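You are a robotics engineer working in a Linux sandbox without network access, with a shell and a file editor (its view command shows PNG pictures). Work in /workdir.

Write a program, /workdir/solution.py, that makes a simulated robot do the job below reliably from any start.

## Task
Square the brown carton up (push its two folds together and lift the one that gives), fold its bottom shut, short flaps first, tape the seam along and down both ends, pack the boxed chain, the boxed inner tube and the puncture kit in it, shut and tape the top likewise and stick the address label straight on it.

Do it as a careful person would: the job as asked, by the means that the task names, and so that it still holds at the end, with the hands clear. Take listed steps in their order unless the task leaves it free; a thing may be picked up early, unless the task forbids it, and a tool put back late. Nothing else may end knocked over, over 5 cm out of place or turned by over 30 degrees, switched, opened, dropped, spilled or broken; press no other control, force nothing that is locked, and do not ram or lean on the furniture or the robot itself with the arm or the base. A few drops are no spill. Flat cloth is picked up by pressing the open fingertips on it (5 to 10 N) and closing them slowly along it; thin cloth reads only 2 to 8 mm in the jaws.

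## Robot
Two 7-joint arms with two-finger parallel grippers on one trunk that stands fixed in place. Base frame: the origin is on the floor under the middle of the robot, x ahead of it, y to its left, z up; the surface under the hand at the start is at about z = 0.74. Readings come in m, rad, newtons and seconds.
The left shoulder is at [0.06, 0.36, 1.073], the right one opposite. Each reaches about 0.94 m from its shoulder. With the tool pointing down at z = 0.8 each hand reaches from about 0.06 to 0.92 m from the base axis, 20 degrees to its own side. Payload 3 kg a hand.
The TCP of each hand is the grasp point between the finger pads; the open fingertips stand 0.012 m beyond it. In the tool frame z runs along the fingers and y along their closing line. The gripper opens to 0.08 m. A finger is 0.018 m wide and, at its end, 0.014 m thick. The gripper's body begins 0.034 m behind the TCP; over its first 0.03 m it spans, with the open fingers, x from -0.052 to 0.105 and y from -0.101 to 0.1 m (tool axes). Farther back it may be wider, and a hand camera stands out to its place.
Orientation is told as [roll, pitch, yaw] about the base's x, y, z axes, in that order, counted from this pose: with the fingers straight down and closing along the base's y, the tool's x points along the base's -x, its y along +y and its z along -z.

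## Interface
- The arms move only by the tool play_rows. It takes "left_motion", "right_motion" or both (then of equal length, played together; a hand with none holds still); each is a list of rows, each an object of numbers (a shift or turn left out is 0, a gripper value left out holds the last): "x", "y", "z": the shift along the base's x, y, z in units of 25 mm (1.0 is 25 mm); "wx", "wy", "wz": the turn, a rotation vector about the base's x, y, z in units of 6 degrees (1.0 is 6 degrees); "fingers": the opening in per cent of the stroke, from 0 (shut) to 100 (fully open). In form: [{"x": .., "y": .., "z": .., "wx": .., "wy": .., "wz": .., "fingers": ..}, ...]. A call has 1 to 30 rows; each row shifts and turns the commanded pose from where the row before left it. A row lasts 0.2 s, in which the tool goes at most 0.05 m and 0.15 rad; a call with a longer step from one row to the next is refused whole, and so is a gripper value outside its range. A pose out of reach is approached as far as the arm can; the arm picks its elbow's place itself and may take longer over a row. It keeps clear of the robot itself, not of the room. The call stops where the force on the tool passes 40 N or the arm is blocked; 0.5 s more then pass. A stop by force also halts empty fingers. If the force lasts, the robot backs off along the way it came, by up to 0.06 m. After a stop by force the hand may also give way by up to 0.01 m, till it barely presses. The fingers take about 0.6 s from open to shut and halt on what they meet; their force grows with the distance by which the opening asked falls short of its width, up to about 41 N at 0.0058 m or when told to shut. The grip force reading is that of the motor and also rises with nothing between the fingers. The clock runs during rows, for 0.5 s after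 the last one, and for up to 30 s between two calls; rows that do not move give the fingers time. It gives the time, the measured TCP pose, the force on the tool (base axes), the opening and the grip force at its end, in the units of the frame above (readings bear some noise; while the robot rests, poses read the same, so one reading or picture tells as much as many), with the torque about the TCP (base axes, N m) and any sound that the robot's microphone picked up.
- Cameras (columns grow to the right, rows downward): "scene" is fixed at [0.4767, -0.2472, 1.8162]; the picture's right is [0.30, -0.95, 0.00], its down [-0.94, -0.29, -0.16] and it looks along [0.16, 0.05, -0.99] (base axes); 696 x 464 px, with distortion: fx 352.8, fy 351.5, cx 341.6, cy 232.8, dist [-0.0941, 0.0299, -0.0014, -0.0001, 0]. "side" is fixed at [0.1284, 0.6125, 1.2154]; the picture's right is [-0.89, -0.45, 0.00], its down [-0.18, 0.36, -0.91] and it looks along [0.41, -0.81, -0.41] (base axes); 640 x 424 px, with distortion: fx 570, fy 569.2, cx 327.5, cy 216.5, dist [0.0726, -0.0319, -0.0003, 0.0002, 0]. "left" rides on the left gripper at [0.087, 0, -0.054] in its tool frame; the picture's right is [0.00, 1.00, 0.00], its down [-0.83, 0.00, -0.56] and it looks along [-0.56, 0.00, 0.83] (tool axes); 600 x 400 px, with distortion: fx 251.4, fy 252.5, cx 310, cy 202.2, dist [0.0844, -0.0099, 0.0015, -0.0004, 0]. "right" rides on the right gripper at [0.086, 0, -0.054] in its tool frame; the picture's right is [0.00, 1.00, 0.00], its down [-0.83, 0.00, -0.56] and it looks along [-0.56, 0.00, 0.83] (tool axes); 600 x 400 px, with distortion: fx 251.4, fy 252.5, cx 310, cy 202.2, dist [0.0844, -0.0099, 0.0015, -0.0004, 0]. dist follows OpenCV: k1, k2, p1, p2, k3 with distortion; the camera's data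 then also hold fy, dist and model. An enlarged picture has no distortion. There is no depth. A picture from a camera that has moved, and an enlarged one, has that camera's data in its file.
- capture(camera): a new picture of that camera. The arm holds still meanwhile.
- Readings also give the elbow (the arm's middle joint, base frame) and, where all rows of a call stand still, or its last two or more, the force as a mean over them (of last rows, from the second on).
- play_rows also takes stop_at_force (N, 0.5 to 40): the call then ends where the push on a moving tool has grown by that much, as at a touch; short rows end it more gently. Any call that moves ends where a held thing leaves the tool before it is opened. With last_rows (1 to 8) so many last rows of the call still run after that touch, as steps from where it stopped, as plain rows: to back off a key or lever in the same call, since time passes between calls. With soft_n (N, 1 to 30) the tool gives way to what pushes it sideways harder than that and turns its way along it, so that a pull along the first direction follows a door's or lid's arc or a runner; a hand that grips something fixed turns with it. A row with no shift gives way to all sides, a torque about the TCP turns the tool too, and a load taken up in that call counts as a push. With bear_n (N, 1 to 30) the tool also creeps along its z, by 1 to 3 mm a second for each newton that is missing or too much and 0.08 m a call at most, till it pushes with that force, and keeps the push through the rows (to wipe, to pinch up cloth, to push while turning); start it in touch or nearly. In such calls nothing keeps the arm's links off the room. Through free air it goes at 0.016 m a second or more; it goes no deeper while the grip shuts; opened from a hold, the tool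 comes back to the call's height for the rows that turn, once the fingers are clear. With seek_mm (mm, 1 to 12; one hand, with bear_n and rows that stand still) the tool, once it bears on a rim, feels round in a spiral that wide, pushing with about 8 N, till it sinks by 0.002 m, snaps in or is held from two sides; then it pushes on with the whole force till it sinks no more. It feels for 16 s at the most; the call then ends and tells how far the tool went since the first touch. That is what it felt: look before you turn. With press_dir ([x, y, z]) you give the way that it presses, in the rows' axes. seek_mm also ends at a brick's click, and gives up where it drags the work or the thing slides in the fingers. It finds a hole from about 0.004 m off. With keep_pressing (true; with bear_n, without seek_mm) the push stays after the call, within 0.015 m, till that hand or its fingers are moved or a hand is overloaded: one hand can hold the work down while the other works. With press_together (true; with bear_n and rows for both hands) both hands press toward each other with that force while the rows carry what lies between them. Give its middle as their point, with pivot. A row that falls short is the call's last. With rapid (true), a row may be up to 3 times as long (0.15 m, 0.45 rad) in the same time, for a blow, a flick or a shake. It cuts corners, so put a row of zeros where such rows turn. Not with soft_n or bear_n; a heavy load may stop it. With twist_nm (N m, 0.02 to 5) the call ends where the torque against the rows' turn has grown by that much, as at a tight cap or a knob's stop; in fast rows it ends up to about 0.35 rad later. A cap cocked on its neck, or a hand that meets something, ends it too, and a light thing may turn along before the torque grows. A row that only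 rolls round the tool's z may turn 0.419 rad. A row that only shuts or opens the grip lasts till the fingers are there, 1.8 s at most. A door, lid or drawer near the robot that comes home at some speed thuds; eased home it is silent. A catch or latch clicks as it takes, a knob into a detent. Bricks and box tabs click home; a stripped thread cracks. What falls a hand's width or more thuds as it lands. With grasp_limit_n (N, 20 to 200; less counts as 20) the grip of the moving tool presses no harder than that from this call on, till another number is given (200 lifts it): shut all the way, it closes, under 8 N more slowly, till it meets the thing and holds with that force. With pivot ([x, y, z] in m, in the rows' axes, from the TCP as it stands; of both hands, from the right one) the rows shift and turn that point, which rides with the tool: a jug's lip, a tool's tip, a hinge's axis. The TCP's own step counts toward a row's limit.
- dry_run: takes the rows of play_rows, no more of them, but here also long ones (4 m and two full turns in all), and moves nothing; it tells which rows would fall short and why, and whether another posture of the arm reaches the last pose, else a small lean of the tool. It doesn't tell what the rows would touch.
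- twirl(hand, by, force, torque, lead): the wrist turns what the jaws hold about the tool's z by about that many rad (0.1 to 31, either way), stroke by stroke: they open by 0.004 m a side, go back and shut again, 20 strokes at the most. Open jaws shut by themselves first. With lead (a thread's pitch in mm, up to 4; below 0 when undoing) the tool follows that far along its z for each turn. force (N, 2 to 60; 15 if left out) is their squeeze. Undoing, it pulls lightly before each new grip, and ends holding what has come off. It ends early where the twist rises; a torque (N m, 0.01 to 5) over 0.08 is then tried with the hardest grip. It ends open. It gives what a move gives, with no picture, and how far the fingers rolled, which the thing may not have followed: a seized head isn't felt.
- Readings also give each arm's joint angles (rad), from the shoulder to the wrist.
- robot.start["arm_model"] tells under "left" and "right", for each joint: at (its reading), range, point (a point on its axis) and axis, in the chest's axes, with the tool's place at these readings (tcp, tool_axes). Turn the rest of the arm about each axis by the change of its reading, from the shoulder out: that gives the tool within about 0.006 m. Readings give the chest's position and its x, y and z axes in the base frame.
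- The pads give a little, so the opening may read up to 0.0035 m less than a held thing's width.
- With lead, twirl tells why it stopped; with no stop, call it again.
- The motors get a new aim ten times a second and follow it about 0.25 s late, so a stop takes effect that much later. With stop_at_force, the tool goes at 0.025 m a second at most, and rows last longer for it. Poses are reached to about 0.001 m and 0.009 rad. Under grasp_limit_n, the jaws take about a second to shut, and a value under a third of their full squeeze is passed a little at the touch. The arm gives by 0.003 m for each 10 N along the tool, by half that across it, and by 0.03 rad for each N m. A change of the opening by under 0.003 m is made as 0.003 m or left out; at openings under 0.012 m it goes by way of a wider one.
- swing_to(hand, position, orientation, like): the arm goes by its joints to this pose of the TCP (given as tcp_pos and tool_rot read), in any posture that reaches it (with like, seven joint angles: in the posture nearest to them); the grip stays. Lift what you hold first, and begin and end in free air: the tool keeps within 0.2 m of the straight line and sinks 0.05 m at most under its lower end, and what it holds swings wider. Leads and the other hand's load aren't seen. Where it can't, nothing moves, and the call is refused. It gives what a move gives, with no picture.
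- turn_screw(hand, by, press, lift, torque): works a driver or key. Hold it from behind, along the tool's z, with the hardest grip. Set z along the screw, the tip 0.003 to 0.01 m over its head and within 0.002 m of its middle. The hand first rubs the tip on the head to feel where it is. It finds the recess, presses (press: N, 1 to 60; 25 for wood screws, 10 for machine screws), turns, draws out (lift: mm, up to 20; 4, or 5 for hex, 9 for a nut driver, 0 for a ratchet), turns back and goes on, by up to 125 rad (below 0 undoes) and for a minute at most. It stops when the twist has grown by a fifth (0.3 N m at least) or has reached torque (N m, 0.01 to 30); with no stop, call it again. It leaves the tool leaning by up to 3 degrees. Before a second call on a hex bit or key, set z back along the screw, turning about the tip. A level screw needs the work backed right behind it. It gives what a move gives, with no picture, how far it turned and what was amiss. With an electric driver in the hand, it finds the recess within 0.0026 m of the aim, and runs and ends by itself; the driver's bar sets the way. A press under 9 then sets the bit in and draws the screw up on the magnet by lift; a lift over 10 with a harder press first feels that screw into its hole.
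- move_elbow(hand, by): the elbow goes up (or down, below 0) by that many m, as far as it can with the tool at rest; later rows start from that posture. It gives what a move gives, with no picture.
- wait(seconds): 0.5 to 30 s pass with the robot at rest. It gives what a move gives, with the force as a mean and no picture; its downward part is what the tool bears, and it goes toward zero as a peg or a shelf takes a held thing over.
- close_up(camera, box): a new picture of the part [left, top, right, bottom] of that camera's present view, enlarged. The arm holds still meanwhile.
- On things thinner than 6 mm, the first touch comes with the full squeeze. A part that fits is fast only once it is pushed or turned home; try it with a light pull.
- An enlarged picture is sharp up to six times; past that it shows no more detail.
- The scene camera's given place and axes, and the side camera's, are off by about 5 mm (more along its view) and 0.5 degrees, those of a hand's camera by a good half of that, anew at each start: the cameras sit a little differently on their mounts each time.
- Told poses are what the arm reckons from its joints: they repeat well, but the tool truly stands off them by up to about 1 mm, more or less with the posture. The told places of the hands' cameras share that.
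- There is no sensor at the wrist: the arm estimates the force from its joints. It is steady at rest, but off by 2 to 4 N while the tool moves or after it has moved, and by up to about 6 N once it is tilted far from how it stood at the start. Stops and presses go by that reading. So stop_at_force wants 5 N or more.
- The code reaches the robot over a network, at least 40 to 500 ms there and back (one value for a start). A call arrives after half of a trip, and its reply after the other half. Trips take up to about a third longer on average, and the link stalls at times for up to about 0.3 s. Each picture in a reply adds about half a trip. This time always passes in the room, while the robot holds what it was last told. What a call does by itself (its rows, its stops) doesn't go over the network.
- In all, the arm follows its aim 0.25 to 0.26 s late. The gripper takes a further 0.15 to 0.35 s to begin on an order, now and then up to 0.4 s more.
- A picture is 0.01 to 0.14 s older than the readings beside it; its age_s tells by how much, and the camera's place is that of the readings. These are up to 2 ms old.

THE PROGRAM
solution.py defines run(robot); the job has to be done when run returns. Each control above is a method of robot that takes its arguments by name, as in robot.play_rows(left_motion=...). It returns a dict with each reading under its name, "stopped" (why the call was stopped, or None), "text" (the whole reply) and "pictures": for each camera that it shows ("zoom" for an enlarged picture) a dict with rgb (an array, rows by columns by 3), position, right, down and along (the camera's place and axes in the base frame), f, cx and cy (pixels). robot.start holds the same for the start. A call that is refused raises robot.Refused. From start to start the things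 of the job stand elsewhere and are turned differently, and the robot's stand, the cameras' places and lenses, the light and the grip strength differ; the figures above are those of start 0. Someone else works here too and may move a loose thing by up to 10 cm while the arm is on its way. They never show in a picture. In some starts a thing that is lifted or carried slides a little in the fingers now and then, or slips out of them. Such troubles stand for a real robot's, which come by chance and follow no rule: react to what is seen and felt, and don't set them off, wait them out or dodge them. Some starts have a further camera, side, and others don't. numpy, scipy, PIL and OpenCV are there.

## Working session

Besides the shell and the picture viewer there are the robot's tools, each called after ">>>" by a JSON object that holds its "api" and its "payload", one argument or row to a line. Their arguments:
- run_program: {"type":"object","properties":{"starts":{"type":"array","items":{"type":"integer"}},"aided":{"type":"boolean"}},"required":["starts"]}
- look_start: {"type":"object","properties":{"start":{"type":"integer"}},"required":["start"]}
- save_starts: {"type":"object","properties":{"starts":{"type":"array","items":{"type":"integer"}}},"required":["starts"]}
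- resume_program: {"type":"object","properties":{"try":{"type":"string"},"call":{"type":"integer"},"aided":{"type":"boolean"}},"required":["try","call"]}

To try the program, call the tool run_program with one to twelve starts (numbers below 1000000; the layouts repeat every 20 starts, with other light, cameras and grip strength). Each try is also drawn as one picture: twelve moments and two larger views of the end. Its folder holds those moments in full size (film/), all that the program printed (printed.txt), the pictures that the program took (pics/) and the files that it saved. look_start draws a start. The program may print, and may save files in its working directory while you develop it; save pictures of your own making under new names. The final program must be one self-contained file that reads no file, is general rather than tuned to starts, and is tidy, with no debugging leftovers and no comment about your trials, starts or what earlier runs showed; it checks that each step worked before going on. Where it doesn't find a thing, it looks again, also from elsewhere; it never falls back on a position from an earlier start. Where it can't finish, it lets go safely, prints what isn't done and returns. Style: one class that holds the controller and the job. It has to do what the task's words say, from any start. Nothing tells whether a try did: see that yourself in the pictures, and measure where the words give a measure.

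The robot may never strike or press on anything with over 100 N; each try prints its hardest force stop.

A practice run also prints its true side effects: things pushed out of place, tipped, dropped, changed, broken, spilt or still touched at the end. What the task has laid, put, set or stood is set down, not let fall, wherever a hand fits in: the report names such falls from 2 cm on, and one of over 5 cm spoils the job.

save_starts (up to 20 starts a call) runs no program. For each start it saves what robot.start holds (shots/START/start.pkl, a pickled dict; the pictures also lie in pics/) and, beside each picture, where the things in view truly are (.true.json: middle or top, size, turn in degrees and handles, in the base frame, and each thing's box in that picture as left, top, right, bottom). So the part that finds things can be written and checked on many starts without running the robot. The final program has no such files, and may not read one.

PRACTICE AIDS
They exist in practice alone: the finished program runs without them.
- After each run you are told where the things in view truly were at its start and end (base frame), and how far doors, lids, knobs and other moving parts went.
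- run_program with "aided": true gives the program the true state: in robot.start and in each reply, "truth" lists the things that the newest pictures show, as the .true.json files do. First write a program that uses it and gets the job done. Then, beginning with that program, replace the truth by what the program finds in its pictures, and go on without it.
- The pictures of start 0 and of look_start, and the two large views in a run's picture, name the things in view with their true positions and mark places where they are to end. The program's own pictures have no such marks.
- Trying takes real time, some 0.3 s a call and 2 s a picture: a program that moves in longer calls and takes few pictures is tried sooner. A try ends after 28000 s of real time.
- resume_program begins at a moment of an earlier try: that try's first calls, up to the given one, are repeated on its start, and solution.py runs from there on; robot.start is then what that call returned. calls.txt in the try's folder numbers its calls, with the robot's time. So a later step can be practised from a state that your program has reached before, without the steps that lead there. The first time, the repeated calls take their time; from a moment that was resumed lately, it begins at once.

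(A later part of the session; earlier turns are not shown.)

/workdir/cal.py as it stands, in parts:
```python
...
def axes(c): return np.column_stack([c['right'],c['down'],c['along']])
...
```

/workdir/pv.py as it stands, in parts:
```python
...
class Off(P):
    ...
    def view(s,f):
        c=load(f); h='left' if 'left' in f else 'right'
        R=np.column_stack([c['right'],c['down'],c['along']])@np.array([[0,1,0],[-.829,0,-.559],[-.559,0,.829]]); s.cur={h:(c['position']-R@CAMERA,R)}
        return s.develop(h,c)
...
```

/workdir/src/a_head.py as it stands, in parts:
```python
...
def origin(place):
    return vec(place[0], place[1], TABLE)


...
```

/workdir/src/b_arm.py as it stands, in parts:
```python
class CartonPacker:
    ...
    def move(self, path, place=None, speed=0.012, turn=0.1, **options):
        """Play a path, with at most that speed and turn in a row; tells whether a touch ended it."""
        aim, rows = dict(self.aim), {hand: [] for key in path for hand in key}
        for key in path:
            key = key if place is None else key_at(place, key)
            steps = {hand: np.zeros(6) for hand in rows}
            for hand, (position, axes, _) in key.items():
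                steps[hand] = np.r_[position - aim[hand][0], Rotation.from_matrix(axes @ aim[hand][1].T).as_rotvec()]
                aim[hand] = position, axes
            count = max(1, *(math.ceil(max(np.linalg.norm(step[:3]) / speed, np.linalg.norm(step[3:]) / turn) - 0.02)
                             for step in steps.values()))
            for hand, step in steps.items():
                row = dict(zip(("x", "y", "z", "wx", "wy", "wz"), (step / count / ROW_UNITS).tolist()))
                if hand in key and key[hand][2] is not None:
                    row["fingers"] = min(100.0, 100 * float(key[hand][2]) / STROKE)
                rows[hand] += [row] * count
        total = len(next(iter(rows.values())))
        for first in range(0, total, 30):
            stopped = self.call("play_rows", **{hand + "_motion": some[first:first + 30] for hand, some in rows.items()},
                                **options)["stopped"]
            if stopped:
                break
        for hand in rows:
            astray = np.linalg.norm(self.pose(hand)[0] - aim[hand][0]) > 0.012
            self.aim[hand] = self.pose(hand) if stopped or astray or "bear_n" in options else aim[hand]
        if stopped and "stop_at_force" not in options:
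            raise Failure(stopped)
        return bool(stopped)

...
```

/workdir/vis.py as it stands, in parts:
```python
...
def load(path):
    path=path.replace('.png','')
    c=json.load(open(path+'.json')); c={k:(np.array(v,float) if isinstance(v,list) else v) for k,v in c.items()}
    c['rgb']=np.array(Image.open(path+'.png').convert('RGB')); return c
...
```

```bash
cd /workdir && sed -n '/^\[5\]/,$p' runs/049_start14/log.txt | cut -c1-200; for k in 7 0; do echo; grep -v "^   see.*[0-9]\] [0-9]*s$\|^   room" runs/049_start$k/log.txt | cut -c1-200; done
```

```text
[5] tape the bottom call 76 t220 real 217
   room 0.92 
   rec[80] tape gun (0.542,-0.575,-98.6) q0.52 err [-0.4  1.1  0.4]
   text call 87: heard: rip, rip
   text call 88: heard: rip, rip
   text call 92: heard: rip, rip, rip, rip
   text call 94: heard: snap
   stop call 99: stopped in row 5 (right hand): the force on the tool changed by as much as was asked; the commanded pose now lies on the row's lin
   see[105] inverted r0.018 (0.601,-0.047,-7.1) [90 90 71 92 -2] q0.27 dguess [6 3 3] | err [ 2.   0.2 -0.1] true [90. 90. 90. 90. -3.] BAD 3s
[6] turn it onto its end call 105 t310 real 318
   room 0.67 
   see[114] on end r0.018 (0.600,-0.044,-7.3) [90 90 90 90 -1] q0.29 dguess [1 3 0] | err [0.  4.  0.1] true [nan nan nan nan -3.] 3s
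[7] turn it upright call 114 t336 real 340
   see[123] upright r0.018 (0.632,-0.050,-8.0) [0 0 0 0 4] q0.34 dguess [ 3 -2 -1] | err [ 0.5 -0.1  0. ] true [ 0.  1.  1.  0. -3.] 3s
[8] open the top call 123 t359 real 362
   room 1.00 
   see[130] upright r0.018 (0.631,-0.050,-8.0) [  0   0 -78 -78   4] q0.38 dguess [-1 -1  0] | err [-0.3 -0.8  0. ] true [  0.   1. -79. -79.  -3.] 4s
[9] pack the puncture kit call 130 t386 real 388
   plan (0.631,-0.050,-8.0) -> (0.600,-0.148,1.0) [np.float64(0.76), np.float64(0.76), np.float64(0.76), np.float64(0.76), np.float64(0.76), np.float64(0.7)] 33s
   see[140] upright r0.018 (0.601,-0.153,-1.3) [  0   0 -78 -78   4] q0.36 dguess [ 1 -5 -2] | err [ 0.1 -0.7 -0.3] true [ -0.  -0. -79. -79.  -3.] 2s
   room 0.38 ('left', 0)
   rec[142] puncture kit (0.562,0.130,3.9) q0.56 err [ 1.6  0.6 -0.1]
   see[154] upright r0.018 (0.595,-0.154,-2.5) [  0   0 -78 -78   4] q0.34 dguess [-6 -1 -1] | err [ 1.7  0.1 -0.5] true [  6.  -1. -79. -78.  -3.] 2s
[10] pack the boxed chain call 154 t464 real 483
   room 0.67 ('right', 180)
   rec[156] boxed chain (0.553,0.209,4.2) q0.59 err [-0.   0.3  0.2]
   stop call 163: stopped in row 5 (right hand): the force on the tool changed by as much as was asked; the commanded pose now lies on the row's lin
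   see[168] upright r0.018 (0.597,-0.155,-2.5) [  0   0 -78 -78   4] q0.34 dguess [ 3 -1  0] | err [ 4.4 -0.6 -0.5] true [  6.  -1. -79. -78.  -3.] 1s
[11] pack the boxed inner tube call 168 t497 real 513
   room 0.53 ('left', 0)
   ~moved boxed chain [0.553, -0.151, 0.76] y-92.0 -> [0.54, -0.15, 0.76] y-93.0 t0 call 171
   ~moved puncture kit [0.639, -0.155, 0.759] y-91.0 -> [0.654, -0.156, 0.759] y-93.0 t0 call 171
   rec[174] boxed inner tube (0.549,0.289,3.7) q0.67 err [ 2.3  0.8 -0.3]
   see[186] upright r0.018 (0.595,-0.155,-2.5) [  0   0 -78 -78   4] q0.33 dguess [-3  0  0] | err [ 2.5 -0.6 -0.5] true [  6.  -1. -79. -78.  -3.] 1s
[12] fold the short top flaps call 186 t538 real 546
   room 0.67 
   see[193] upright r0.018 (0.594,-0.155,-2.5) [ 75  79 -78 -78   4] q0.37 dguess [-1  0  0] | err [ 1.9 -0.6 -0.5] true [ 78.  81. -79. -78.  -3.] 4s
[13] fold the long top flaps call 193 t562 real 569
   room 0.70 
   see[204] upright r0.018 (0.593,-0.158,-2.5) [88 88 36 38  4] q0.35 dguess [-1 -3  0] | err [ 1.3 -0.8 -0.5] true [88. 88. 37. 37. -2.] 4s
[14] tape the top call 204 t603 real 608
   room 0.65 
   rec[208] tape gun (0.542,-0.513,-99.1) q0.53 err [-1.5  1.1 -1.1]
   text call 215: heard: rip, snap, rip, rip, rip
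   text call 216: heard: rip, rip
   text call 220: heard: rip, rip, rip, rip
   text call 221: heard: rip, snap, rip
   text call 222: heard: snap
   stop call 227: stopped in row 5 (right hand): the force on the tool changed by as much as was asked; the commanded pose now lies on the row's lin
   see[233] upright r0.018 (0.597,-0.158,-3.6) [90 90 72 94  4] q0.28 dguess [ 4  0 -1] | err [ 3.1 -0.8 -1.6] true [90. 90. 90. 90. -2.] BAD 3s
[15] put the label on call 233 t691 real 734
   room 0.35 
   rec[235] label (0.742,-0.305,-8.7) q0.65 err [-1.7  0.2 -0.7]
   ~moved address label [0.744, -0.305, 0.819] y-98.0 -> [0.748, -0.306, 0.839] y-99.0 t41 call 239
   ~moved address label [0.748, -0.306, 0.839] y-99.0 -> [0.747, -0.306, 0.922] y-99.0 t55 call 240
   ~moved address label [0.747, -0.306, 0.922] y-99.0 -> [0.585, -0.193, 0.901] y-92.0 t65 call 241
   ~moved address label [0.585, -0.193, 0.901] y-92.0 -> [0.6, -0.193, 0.845] y-92.0 t0 call 242
[16] press the label down call 246 t734 real 774
   see[249] upright r0.018 (0.592,-0.156,-2.5) [90 90 90 90  4] q0.30 dguess [-2  1 -1] | err [-1.5  0.7 -0.5] true [90. 90. 90. 90. -2.] 2s
END call 253 t756 real 793

[0] find the things call 0 t0 real 0
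[1] square the carton up call 12 t14 real 44
   rec[14] tape gun (0.630,-0.590,-78.9) q0.53 err [-0.7  0.7 -0.9]
   stop call 20: stopped in row 5 (right hand): the force on the tool changed by as much as was asked; the commanded pose now lies on the row's lin
   rec[25] flat carton (0.695,-0.257,-5.9) q0.29 err [-2.1 -0.1  0.1]
   plan (0.695,-0.257,-5.9) -> (0.570,-0.274,1.0) [np.float64(0.53)] 3s
   rec[32] flat carton (0.573,-0.274,-5.1) q0.30 err [-1.  -0.3 -0.1]
   plan (0.573,-0.274,-5.1) -> (0.570,-0.274,1.0) [np.float64(0.53)] 5s
   rec[39] flat carton (0.571,-0.275,0.7) q0.29 err [-1.8 -0.7 -0.3]
   stop call 43: stopped in row 8 (right hand): the force on the tool changed by as much as was asked; the commanded pose now lies on the row's lin
   see[50] lying r0.018 (0.573,-0.290,0.5) [ 0  0  0  0 -9] q0.29 dguess [2 8 0] | err [0.3 2.4 0.5] true [nan nan nan nan -7.] 3s
[2] stand it on its top call 50 t132 real 139
   see[59] inverted r0.018 (0.574,-0.298,-90.9) [ 0  0  0  0 -1] q0.29 dguess [ 1 -8 -1] | err [-0.6 -1.1 -0.9] true [0. 0. 0. 0. 1.] 2s
[3] fold the short bottom flaps call 59 t154 real 159
   see[66] inverted r0.018 (0.574,-0.298,-90.7) [90 90  0  0 -1] q0.28 dguess [0 0 0] | err [-1.1 -1.1 -0.7] true [91. 91.  0.  0. -1.] 3s
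[4] fold the long bottom flaps call 66 t182 real 182
   plan (0.574,-0.298,-90.7) -> (0.640,-0.176,1.0) [np.float64(1.0), np.float64(0.91)] 4s
   see[76] inverted r0.018 (0.644,-0.178,-1.1) [90 90  0  0 -1] q0.29 dguess [ 4 -2 -2] | err [ 0.5 -1.  -2.1] true [91. 91. -0.  0. -3.] 1s
   see[84] inverted r0.018 (0.643,-0.179,-1.7) [92 92 52 53 -1] q0.36 dguess [-1 -1 -1] | err [-0.4 -1.2 -0.7] true [91. 91. 52. 53. -2.] 2s
[5] tape the bottom call 84 t234 real 229
   rec[88] tape gun (0.630,-0.654,-79.1) q0.54 err [ 0.3 -0.1 -0.1]
   text call 95: heard: rip, rip, rip
   text call 96: heard: rip
   text call 100: heard: rip, rip, rip, rip
   text call 103: heard: snap
   stop call 107: stopped in row 5 (right hand): the force on the tool changed by as much as was asked; the commanded pose now lies on the row's lin
   see[113] inverted r0.018 (0.644,-0.179,-0.8) [90 90 95 72 -1] q0.32 dguess [ 1 -1  1] | err [-0.8 -2.4  0.2] true [91. 91. 90. 90. -2.] BAD 3s
[6] turn it onto its end call 113 t320 real 320
   plan (0.645,-0.177,-1.0) -> (0.640,-0.176,1.0) [np.float64(0.91)] 2s
   see[121] inverted r0.018 (0.640,-0.177,-0.5) [91 91 90 90 -1] q0.28 dguess [ 0 -1 -1] | err [ 0.5 -1.3 -1.5] true [91. 91. 90. 90. -2.] 1s
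   see[130] on end r0.018 (0.640,-0.177,-1.1) [91 91 90 90  0] q0.31 dguess [ 0  0 -1] | err [1.  0.7 0.4] true [nan nan nan nan -2.] 2s
[7] turn it upright call 130 t361 real 360
   see[139] upright r0.018 (0.671,-0.179,-0.3) [0 0 0 0 0] q0.31 dguess [ 1 -1  1] | err [ 0.3 -0.6  0.7] true [ 0.  1.  1.  0. -2.] 2s
[8] open the top call 139 t383 real 381
   see[146] upright r0.018 (0.669,-0.178,-0.5) [  0   0 -77 -81   0] q0.37 dguess [-3  1  0] | err [-0.8 -0.9  0.5] true [  0.   1. -78. -81.  -2.] 4s
[9] pack the puncture kit call 146 t408 real 405
   plan (0.669,-0.178,-0.5) -> (0.610,-0.260,-9.0) [np.float64(1.0), np.float64(1.0), np.float64(1.0), np.float64(0.74), np.float64(0.7), np.float64(0.93)] 18s
   see[156] upright r0.018 (0.613,-0.258,-11.0) [  0   0 -77 -81   0] q0.32 dguess [ 3  3 -2] | err [ 3.2 -1.5  0. ] true [  0.  -0. -78. -81.  -2.] 2s
   rec[158] puncture kit (0.638,0.023,1.7) q0.54 err [-0.6 -0.3 -0.3]
   stop call 165: stopped in row 5 (right hand): the arm was blocked (forearm on something outside); the commanded pose is now the measured one
   see[170] upright r0.018 (0.613,-0.258,-10.6) [  0   0 -77 -81   0] q0.32 dguess [ 1 -1  0] | err [ 3.9 -2.2  0.4] true [  1.  -1. -78. -80.  -2.] 2s
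[10] pack the boxed chain call 170 t478 real 482
   rec[172] boxed chain (0.637,0.103,1.8) q0.61 err [ 0.1 -0.1 -0.2]
   stop call 179: stopped in row 5 (right hand): the force on the tool changed by as much as was asked; the commanded pose now lies on the row's lin
   see[184] upright r0.018 (0.613,-0.258,-10.6) [  0   0 -77 -81   0] q0.31 dguess [-1  1  0] | err [ 3.2 -1.5  0.4] true [  1.  -1. -78. -80.  -2.] 1s
[11] pack the boxed inner tube call 184 t510 real 510
   ~moved boxed chain [0.572, -0.252, 0.76] y-100.0 -> [0.557, -0.249, 0.76] y-101.0 t0 call 187
   rec[190] boxed inner tube (0.634,0.180,1.9) q0.51 err [ 0.3 -0.7 -0.1]
   see[202] upright r0.018 (0.614,-0.258,-10.8) [  0   0 -77 -81   0] q0.29 dguess [ 1 -1  0] | err [ 4.6 -2.2  0.2] true [  1.  -1. -78. -80.  -2.] BAD 2s
[12] fold the short top flaps call 202 t552 real 545
   see[209] upright r0.018 (0.609,-0.257,-9.6) [ 79  79 -78 -80   0] q0.35 dguess [ 0 -1  1] | err [ 0.5 -1.3  1.4] true [ 79.  79. -78. -80.  -2.] 3s
[13] fold the long top flaps call 209 t577 real 568
   see[220] upright r0.018 (0.609,-0.264,-9.7) [88 88 36 36  0] q0.30 dguess [ 0 -6  0] | err [ 0.6 -1.6  0.3] true [88. 88. 38. 36. -2.] 4s
[14] tape the top call 220 t616 real 608
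   rec[224] tape gun (0.632,-0.597,-78.8) q0.55 err [-0.3  0.6 -0.8]
   text call 231: heard: rip, snap, rip, rip
   text call 232: heard: rip
   text call 236: heard: rip, rip, rip, rip
   text call 237: heard: rip
   text call 239: heard: snap
   stop call 243: stopped in row 5 (right hand): the force on the tool changed by as much as was asked; the commanded pose now lies on the row's lin
   see[248] upright r0.018 (0.614,-0.264,-10.8) [90 90 95 71  0] q0.29 dguess [ 5 -1 -1] | err [ 3.7 -2.3 -0.8] true [90. 90. 90. 90. -2.] BAD 3s
[15] put the label on call 248 t702 real 722
   text call 249: right hand out of reach, approached as far as the arm can: row 15 (row 15: the arm is stretched; short by 0.011 m and 0.087 rad)
   text call 250: right hand out of reach, approached as far as the arm can: row 1 (row 1: the arm is stretched; short by 0.012 m and 0.087 rad)
   rec[252] label (0.856,-0.408,-1.1) q0.53 err [ 0.  -1.  -0.1]
   ~moved address label [0.856, -0.407, 0.818] y-91.0 -> [0.868, -0.407, 0.827] y-91.0 t0 call 256
   ~moved address label [0.868, -0.407, 0.827] y-91.0 -> [0.86, -0.407, 0.923] y-91.0 t54 call 257
   ~moved address label [0.86, -0.407, 0.923] y-91.0 -> [0.595, -0.296, 0.901] y-100.0 t64 call 258
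   ~moved address label [0.595, -0.296, 0.901] y-100.0 -> [0.61, -0.298, 0.845] y-100.0 t0 call 259
[16] press the label down call 263 t745 real 764
   see[266] upright r0.018 (0.610,-0.263,-9.7) [90 90 90 90  0] q0.29 dguess [ 0 -1  0] | err [ 0.  -0.7  1.3] true [90. 90. 90. 90. -2.] 1s
END call 270 t769 real 784

[0] find the things call 0 t0 real 0
[1] square the carton up call 12 t14 real 39
   rec[14] tape gun (0.461,-0.563,-88.4) q0.54 err [ 0.1 -1.6 -0.4]
   stop call 20: stopped in row 5 (right hand): the force on the tool changed by as much as was asked; the commanded pose now lies on the row's lin
   rec[25] flat carton (0.496,-0.257,-11.0) q0.31 err [-1.8  0.5 -1. ]
   stop call 29: stopped in row 8 (right hand): the force on the tool changed by as much as was asked; the commanded pose now lies on the row's lin
   see[36] lying r0.018 (0.494,-0.266,-11.4) [ 0  0  0  0 -9] q0.28 dguess [ 2 13  0] | err [ 0.9  7.2 -0.4] true [nan nan nan nan -3.] BAD 3s
[2] stand it on its top call 36 t93 real 95
   see[45] inverted r0.018 (0.491,-0.278,-101.3) [ 0  0  0  0 -2] q0.28 dguess [-2 -5  0] | err [-0.5  0.5 -0.3] true [ 0. -0.  0.  0.  0.] 2s
[3] fold the short bottom flaps call 45 t116 real 116
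   see[52] inverted r0.018 (0.490,-0.277,-99.7) [90 90  0  0 -2] q0.30 dguess [-1  1  2] | err [-1.2  0.7  1.3] true [91. 92.  0.  0. -0.] 4s
[4] fold the long bottom flaps call 52 t144 real 140
   plan (0.490,-0.277,-99.7) -> (0.580,-0.120,6.0) [np.float64(0.64), np.float64(0.69)] 5s
   see[62] inverted r0.018 (0.583,-0.121,6.0) [90 90  0  0 -2] q0.29 dguess [ 2 -1  0] | err [0.5 0.8 0. ] true [92. 91.  0.  0. -3.] 1s
   see[70] inverted r0.018 (0.587,-0.123,6.3) [92 92 36 51 -2] q0.31 dguess [ 4 -2  0] | err [3.  0.8 0.3] true [92. 91. 52. 52. -2.] BAD 3s
[5] tape the bottom call 70 t197 real 191
   rec[74] tape gun (0.459,-0.619,-88.4) q0.56 err [ 0.1 -0.2 -0.4]
   text call 81: heard: rip, rip
   text call 82: heard: rip, snap, rip
   text call 86: heard: rip, rip, rip
   text call 88: heard: snap
   stop call 93: stopped in row 5 (right hand): the force on the tool changed by as much as was asked; the commanded pose now lies on the row's lin
   see[99] inverted r0.018 (0.589,-0.119,10.5) [90 90 96 96 -2] q0.30 dguess [5 5 4] | err [0.7 0.5 0.5] true [92. 91. 90. 90. -1.] 2s
[6] turn it onto its end call 99 t287 real 293
   plan (0.589,-0.119,10.5) -> (0.530,-0.176,-9.0) [np.float64(1.0)] 4s
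   see[107] inverted r0.018 (0.529,-0.176,-8.5) [90 90 96 96 -2] q0.29 dguess [-1  0  1] | err [-0.7  0.5  0.5] true [92. 91. 90. 90. -1.] 1s
   see[116] on end r0.018 (0.530,-0.178,-8.5) [90 90 96 96 -2] q0.32 dguess [ 1 -2  0] | err [ 0.5 -1.6  0.5] true [nan nan nan nan -1.] 2s
[7] turn it upright call 116 t331 real 335
   see[125] upright r0.018 (0.560,-0.183,-7.9) [0 0 0 0 0] q0.31 dguess [1 0 1] | err [-0.1  0.7  0.1] true [ 0.  1.  1.  0. -1.] 3s
[8] open the top call 125 t353 real 357
   text call 127: right hand out of reach, approached as far as the arm can: row 5 (row 5: the arm would meet the other arm; short by 0.01 m and 0.0 rad)
   see[132] upright r0.018 (0.559,-0.182,-8.4) [  0   0 -53 -51   0] q0.34 dguess [-1  1 -1] | err [-2.   1.  -0.4] true [  0.   1. -53. -52.  -1.] 3s
   FAIL Failure('the long flaps did not stay out') ['f:1527', 'splay:1319']
END call 133 t381 real 381
```

View /workdir/runs/049_start7/film.png

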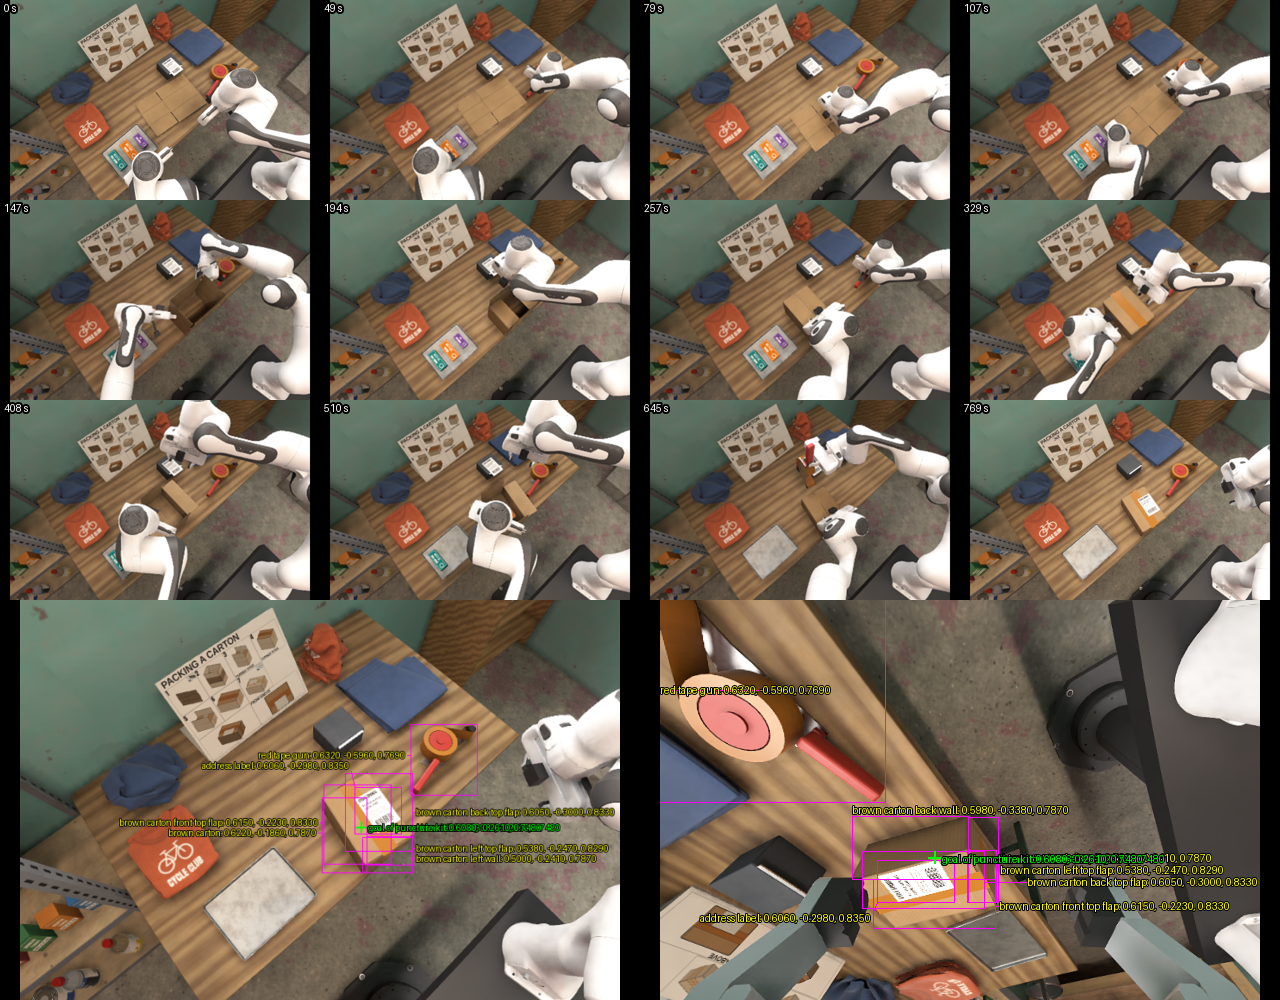

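```bash
cd /workdir && grep -h -i "heard\|snap" runs/039_start14/log.txt runs/039_start14/printed.txt 2>/dev/null | cut -c1-160| head; cat > vv.py <<'E'
"""vv.py out scale view.pkl ... : crop round the carton"""
import pickle,sys,numpy as np,cv2
from types import SimpleNamespace
exec(open('/workdir/src/a_head.py').read())
tiles=[]
for f in sys.argv[3:]:
    d=pickle.load(open(f,'rb')); c=origin(d[2])+Z*.09
    for v in d[0]:
        p=(c-v.eye)@(v.axes@v.lens.T); u,w=(p[:2]/p[2]).astype(int)
        im=cv2.getRectSubPix(v.rgb,(250,200),(float(u),float(w))); s=float(sys.argv[2])
        im=cv2.resize(im,None,fx=s,fy=s,interpolation=cv2.INTER_CUBIC); cv2.putText(im,f[-22:],(3,14),0,.45,(255,255,0),1); tiles.append(im)
n=4 if len(tiles)>4 else 2
while len(tiles)%n: tiles.append(tiles[0]*0)
cv2.imwrite(sys.argv[1],np.vstack([np.hstack(tiles[i:i+n]) for i in range(0,len(tiles),n)])[...,::-1])
E
python3 vv.py /tmp/a.png 1.6 runs/049_start14/view_{105,233}.pkl runs/049_start7/view_{113,248}.pkl runs/049_start0/view_{099,116}.pkl
```

```text
(no output)
```

View /tmp/a.png

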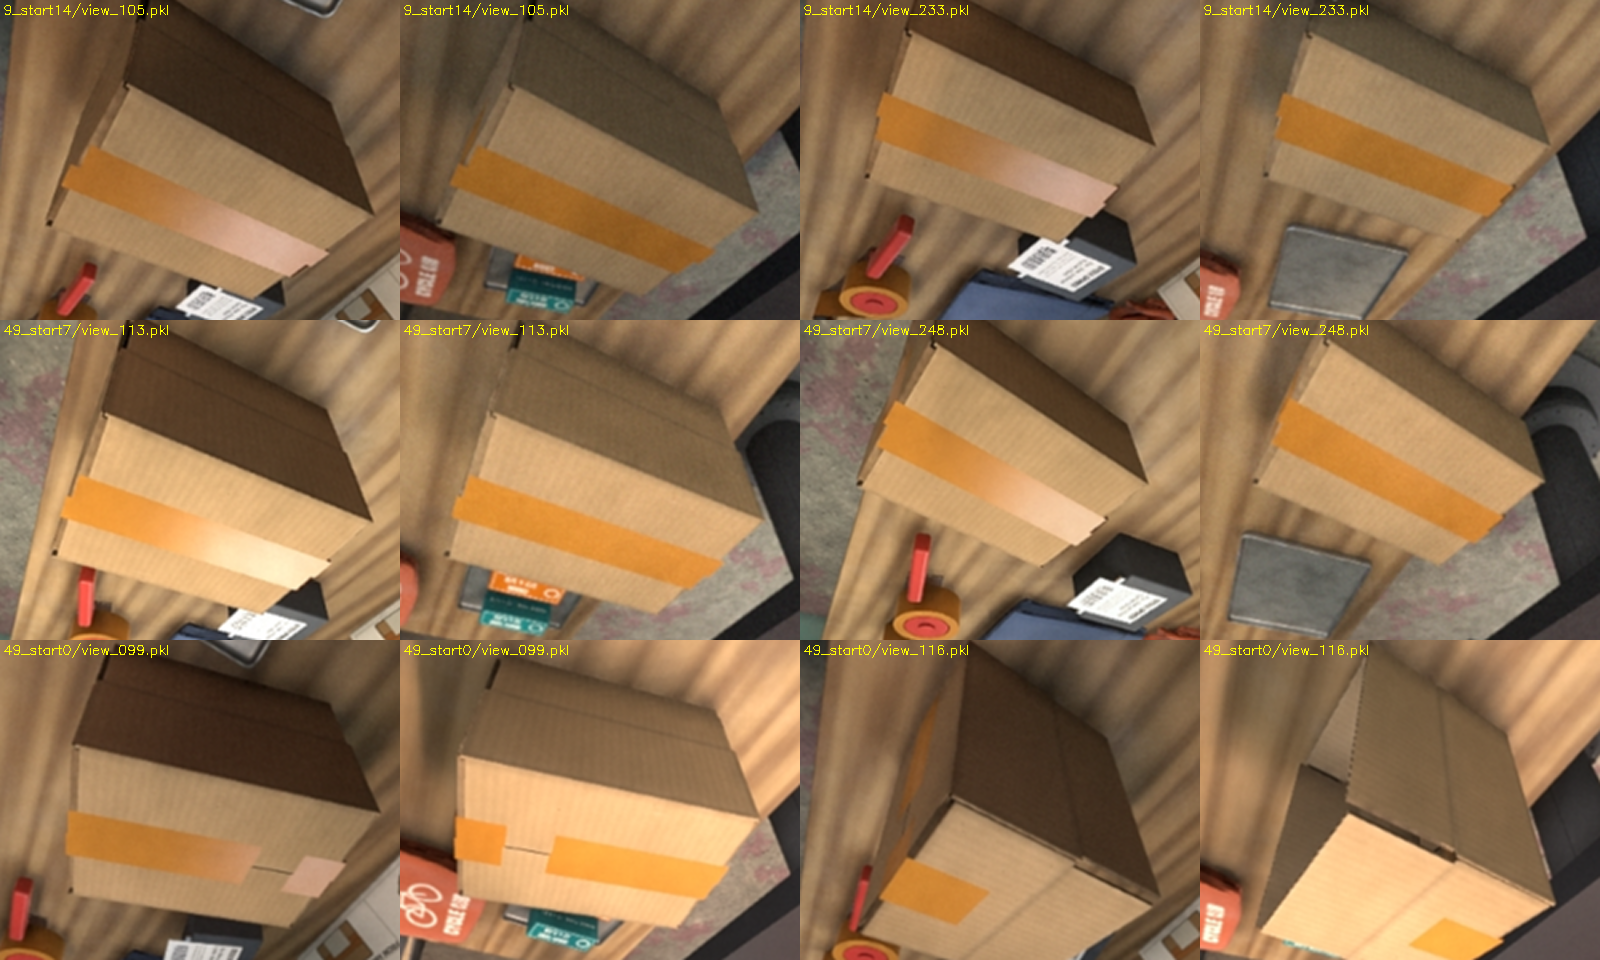

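```bash
cd /workdir; for k in 14:215 14:87 7:231 7:95 0:81; do s=${k%:*}; n=${k#*:}; echo; sed -n "$((n-1)),$((n+7))p" runs/049_start$s/trace.txt | sed 's/ q\[[^]]*\]//g; s/play_rows //; s/ [bflr][BTW]-\?[0-9]*//g' | cut -c1-190; done
```

```text
214 t634 tape f r p[ 0.765 -0.164  0.967] F[-0.9, -3.4, -3.1] g0.022 [('rton', [0.593, -0.081, 0.787], -2.0, 90), (' gun', [0.782, -0.167, 0.927], -134.0, 90)]
215 t638 tape f r p[ 0.738 -0.162  1.025] F[3.8, -3.6, -0.8] g0.022 [('rton', [0.593, -0.081, 0.787], -2.0, 90), (' gun', [0.756, -0.165, 0.986], -22.0, 90)]
216 t642 tape f r p[ 0.625 -0.156  1.028] F[-0.9, -1.9, 9.3] g0.022 [('rton', [0.593, -0.081, 0.787], -2.0, 90), (' gun', [0.642, -0.159, 0.988], -148.0, 90)]
217 t644 tape f l p[ 0.535 -0.155  0.88 ] F[-0.3, 0.4, -1.5] g0.0619 [('rton', [0.593, -0.081, 0.787], -2.0, 90), (' gun', [0.642, -0.159, 0.988], -158.0, 90)]
218 t648 tape f l p[ 0.596 -0.096  0.87 ] F[-0.4, 0.2, -0.4] g0.0799 [('rton', [0.593, -0.081, 0.787], -2.0, 90), (' gun', [0.642, -0.159, 0.987], -161.0, 90)]
219 t650 tape f l p[ 0.596 -0.096  0.85 ] F[-1.9, -1.0, 6.2] g0.0796 [('rton', [0.593, -0.081, 0.787], -2.0, 90), (' gun', [0.642, -0.159, 0.987], -162.0, 90)]
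220 t656 tape f r p[ 0.348 -0.145  0.966] F[-3.0, -2.9, 2.1] g0.0223 [('rton', [0.593, -0.081, 0.787], -2.0, 90), (' gun', [0.392, -0.149, 0.961], -3.0, 90)]
221 t661 tape f r p[ 0.334 -0.145  0.901] F[-5.4, -3.9, -2.0] g0.022 [('rton', [0.593, -0.08, 0.787], -2.0, 90), (' gun', [0.378, -0.148, 0.893], -3.0, 90)]
222 t666 tape f r p[ 0.373 -0.146  0.957] F[-1.1, -2.0, -4.8] g0.022 [('rton', [0.595, -0.08, 0.787], -2.0, 90), (' gun', [0.406, -0.149, 0.928], -3.0, 90)]

86 t252 tape f r p[ 0.763 -0.079  1.042] F[-0.6, -1.8, -2.3] g0.022 [('rton', [0.609, 0.026, 0.861], 170.0, 90), (' gun', [0.78, -0.085, 1.003], -151.0, 90)]
87 t257 tape f r p[ 0.736 -0.074  1.1  ] F[1.3, -3.2, 1.2] g0.022 [('rton', [0.609, 0.026, 0.861], 170.0, 90), (' gun', [0.753, -0.079, 1.062], -18.0, 90)]
88 t260 tape f r p[ 0.624 -0.052  1.1  ] F[0.2, -2.1, 5.0] g0.022 [('rton', [0.609, 0.026, 0.861], 170.0, 90), (' gun', [0.641, -0.058, 1.062], -166.0, 90)]
89 t262 tape f l p[ 0.536 -0.039  0.955] F[0.0, 0.1, -2.2] g0.0619 [('rton', [0.609, 0.027, 0.861], 170.0, 90), (' gun', [0.642, -0.058, 1.061], -173.0, 90)]
90 t267 tape f l p[0.605 0.01  0.945] F[-1.6, 2.4, -0.1] g0.0799 [('rton', [0.609, 0.027, 0.861], 170.0, 90), (' gun', [0.641, -0.058, 1.061], -175.0, 90)]
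91 t268 tape f l p[0.605 0.01  0.924] F[-1.3, 3.0, 3.1] g0.0799 [('rton', [0.609, 0.027, 0.861], 170.0, 90), (' gun', [0.641, -0.058, 1.061], -176.0, 90)]
92 t274 tape f r p[ 0.353 -0.003  1.039] F[-1.3, -3.0, 0.4] g0.0223 [('rton', [0.609, 0.026, 0.861], 170.0, 90), (' gun', [0.396, -0.013, 1.035], -11.0, 90)]
93 t279 tape f r p[ 0.34  -0.     0.976] F[-4.2, -1.3, -1.9] g0.022 [('rton', [0.61, 0.028, 0.861], 172.0, 90), (' gun', [0.382, -0.01, 0.97], -11.0, 90)]
94 t285 tape f r p[ 0.379 -0.008  1.031] F[-2.3, -4.7, -3.6] g0.022 [('rton', [0.611, 0.029, 0.861], 173.0, 90), (' gun', [0.411, -0.016, 1.003], -12.0, 90)]

230 t647 tape f r p[ 0.778 -0.291  0.966] F[0.1, 0.5, -4.3] g0.022 [('rton', [0.62, -0.186, 0.787], -10.0, 90), (' gun', [0.794, -0.297, 0.926], -155.0, 90)]
231 t651 tape f r p[ 0.751 -0.286  1.024] F[6.0, 1.5, -2.9] g0.022 [('rton', [0.62, -0.186, 0.787], -10.0, 90), (' gun', [0.769, -0.292, 0.984], -7.0, 90)]
232 t655 tape f r p[ 0.64  -0.267  1.028] F[4.2, -0.1, 10.7] g0.0321 [('rton', [0.62, -0.186, 0.787], -10.0, 90), (' gun', [0.675, -0.276, 0.995], -9.0, 90)]
233 t656 tape f l p[ 0.551 -0.254  0.88 ] F[-1.7, 1.0, -0.4] g0.062 [('rton', [0.62, -0.186, 0.787], -10.0, 90), (' gun', [0.675, -0.276, 0.995], -9.0, 90)]
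234 t661 tape f l p[ 0.62  -0.204  0.871] F[-0.5, 0.2, -0.9] g0.0801 [('rton', [0.62, -0.186, 0.787], -10.0, 90), (' gun', [0.675, -0.276, 0.995], -9.0, 90)]
235 t663 tape f l p[ 0.62  -0.204  0.851] F[-2.5, 2.1, 6.5] g0.0801 [('rton', [0.62, -0.186, 0.787], -10.0, 90), (' gun', [0.675, -0.275, 0.995], -9.0, 90)]
236 t668 tape f r p[ 0.368 -0.22   0.964] F[2.1, -0.4, -0.2] g0.0229 [('rton', [0.62, -0.186, 0.787], -10.0, 90), (' gun', [0.412, -0.23, 0.959], -10.0, 90)]
237 t673 tape f r p[ 0.355 -0.218  0.9  ] F[-2.1, 1.6, -5.6] g0.0224 [('rton', [0.621, -0.186, 0.787], -10.0, 90), (' gun', [0.399, -0.228, 0.89], -9.0, 90)]
238 t679 tape f r p[ 0.394 -0.224  0.957] F[2.0, 2.2, -6.3] g0.0229 [('rton', [0.622, -0.186, 0.787], -10.0, 90), (' gun', [0.425, -0.232, 0.924], -9.0, 90)]

94 t264 tape f r p[ 0.813 -0.182  1.041] F[-1.2, 0.9, -4.9] g0.022 [('rton', [0.648, -0.101, 0.861], 179.0, 90), (' gun', [0.83, -0.185, 1.0], -120.0, 90)]
95 t268 tape f r p[ 0.786 -0.182  1.098] F[7.3, 0.6, -1.8] g0.0224 [('rton', [0.647, -0.1, 0.861], 179.0, 90), (' gun', [0.805, -0.185, 1.058], -2.0, 90)]
96 t272 tape f r p[ 0.673 -0.176  1.104] F[3.8, -0.7, 9.9] g0.0323 [('rton', [0.647, -0.101, 0.861], 179.0, 90), (' gun', [0.709, -0.18, 1.069], -2.0, 90)]
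97 t273 tape f l p[ 0.584 -0.177  0.954] F[0.3, 1.6, -1.8] g0.062 [('rton', [0.647, -0.101, 0.861], 179.0, 90), (' gun', [0.71, -0.18, 1.069], -2.0, 90)]
98 t278 tape f l p[ 0.645 -0.116  0.944] F[-2.2, 1.8, 0.5] g0.0801 [('rton', [0.647, -0.101, 0.861], 179.0, 90), (' gun', [0.709, -0.18, 1.069], -2.0, 90)]
99 t280 tape f l p[ 0.644 -0.117  0.925] F[-1.0, -0.2, 7.0] g0.0799 [('rton', [0.647, -0.101, 0.861], 179.0, 90), (' gun', [0.709, -0.18, 1.069], -2.0, 90)]
100 t285 tape f r p[ 0.396 -0.17   1.038] F[1.0, -0.1, -0.3] g0.0231 [('rton', [0.647, -0.101, 0.861], 179.0, 90), (' gun', [0.443, -0.174, 1.032], -2.0, 90)]
101 t290 tape f r p[ 0.382 -0.169  0.975] F[-2.1, 1.6, -3.5] g0.022 [('rton', [0.647, -0.101, 0.861], 179.0, 90), (' gun', [0.429, -0.174, 0.964], -3.0, 90)]
102 t296 tape f r p[ 0.422 -0.17   1.031] F[0.6, 0.7, -6.6] g0.0222 [('rton', [0.648, -0.1, 0.861], 179.0, 90), (' gun', [0.455, -0.175, 0.997], -4.0, 89)]

80 t228 tape f r p[ 0.754 -0.105  1.041] F[-0.4, -1.3, -1.5] g0.022 [('rton', [0.578, -0.047, 0.861], -174.0, 90), (' gun', [0.771, -0.105, 1.0], -154.0, 90)]
81 t233 tape f r p[ 0.728 -0.108  1.101] F[3.5, -1.1, 2.8] g0.022 [('rton', [0.577, -0.047, 0.861], -174.0, 90), (' gun', [0.747, -0.108, 1.06], 8.0, 90)]
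82 t236 tape f r p[ 0.614 -0.12   1.102] F[0.8, -0.1, 7.0] g0.022 [('rton', [0.572, -0.048, 0.861], -174.0, 90), (' gun', [0.631, -0.12, 1.061], 178.0, 90)]
83 t238 tape f l p[ 0.527 -0.13   0.955] F[-0.3, -1.2, -3.5] g0.0619 [('rton', [0.572, -0.047, 0.861], -174.0, 90), (' gun', [0.631, -0.12, 1.061], 172.0, 90)]
84 t243 tape f l p[ 0.579 -0.063  0.945] F[0.4, 0.8, -1.5] g0.0801 [('rton', [0.572, -0.047, 0.861], -174.0, 90), (' gun', [0.631, -0.119, 1.061], -179.0, 90)]
85 t244 tape f l p[ 0.578 -0.063  0.924] F[1.2, 0.0, 1.5] g0.0801 [('rton', [0.572, -0.047, 0.861], -174.0, 90), (' gun', [0.631, -0.119, 1.061], -178.0, 90)]
86 t250 tape f r p[ 0.34  -0.148  1.04 ] F[0.8, -1.7, 1.2] g0.0224 [('rton', [0.572, -0.047, 0.861], -174.0, 90), (' gun', [0.384, -0.145, 1.035], 6.0, 90)]
87 t255 tape f r p[ 0.327 -0.15   0.975] F[-4.8, -0.3, 0.4] g0.022 [('rton', [0.574, -0.045, 0.861], -172.0, 90), (' gun', [0.37, -0.147, 0.967], 6.0, 90)]
88 t260 tape f r p[ 0.367 -0.146  1.032] F[0.3, -2.4, -1.9] g0.022 [('rton', [0.576, -0.044, 0.861], -170.0, 90), (' gun', [0.399, -0.144, 1.003], 5.0, 90)]
```

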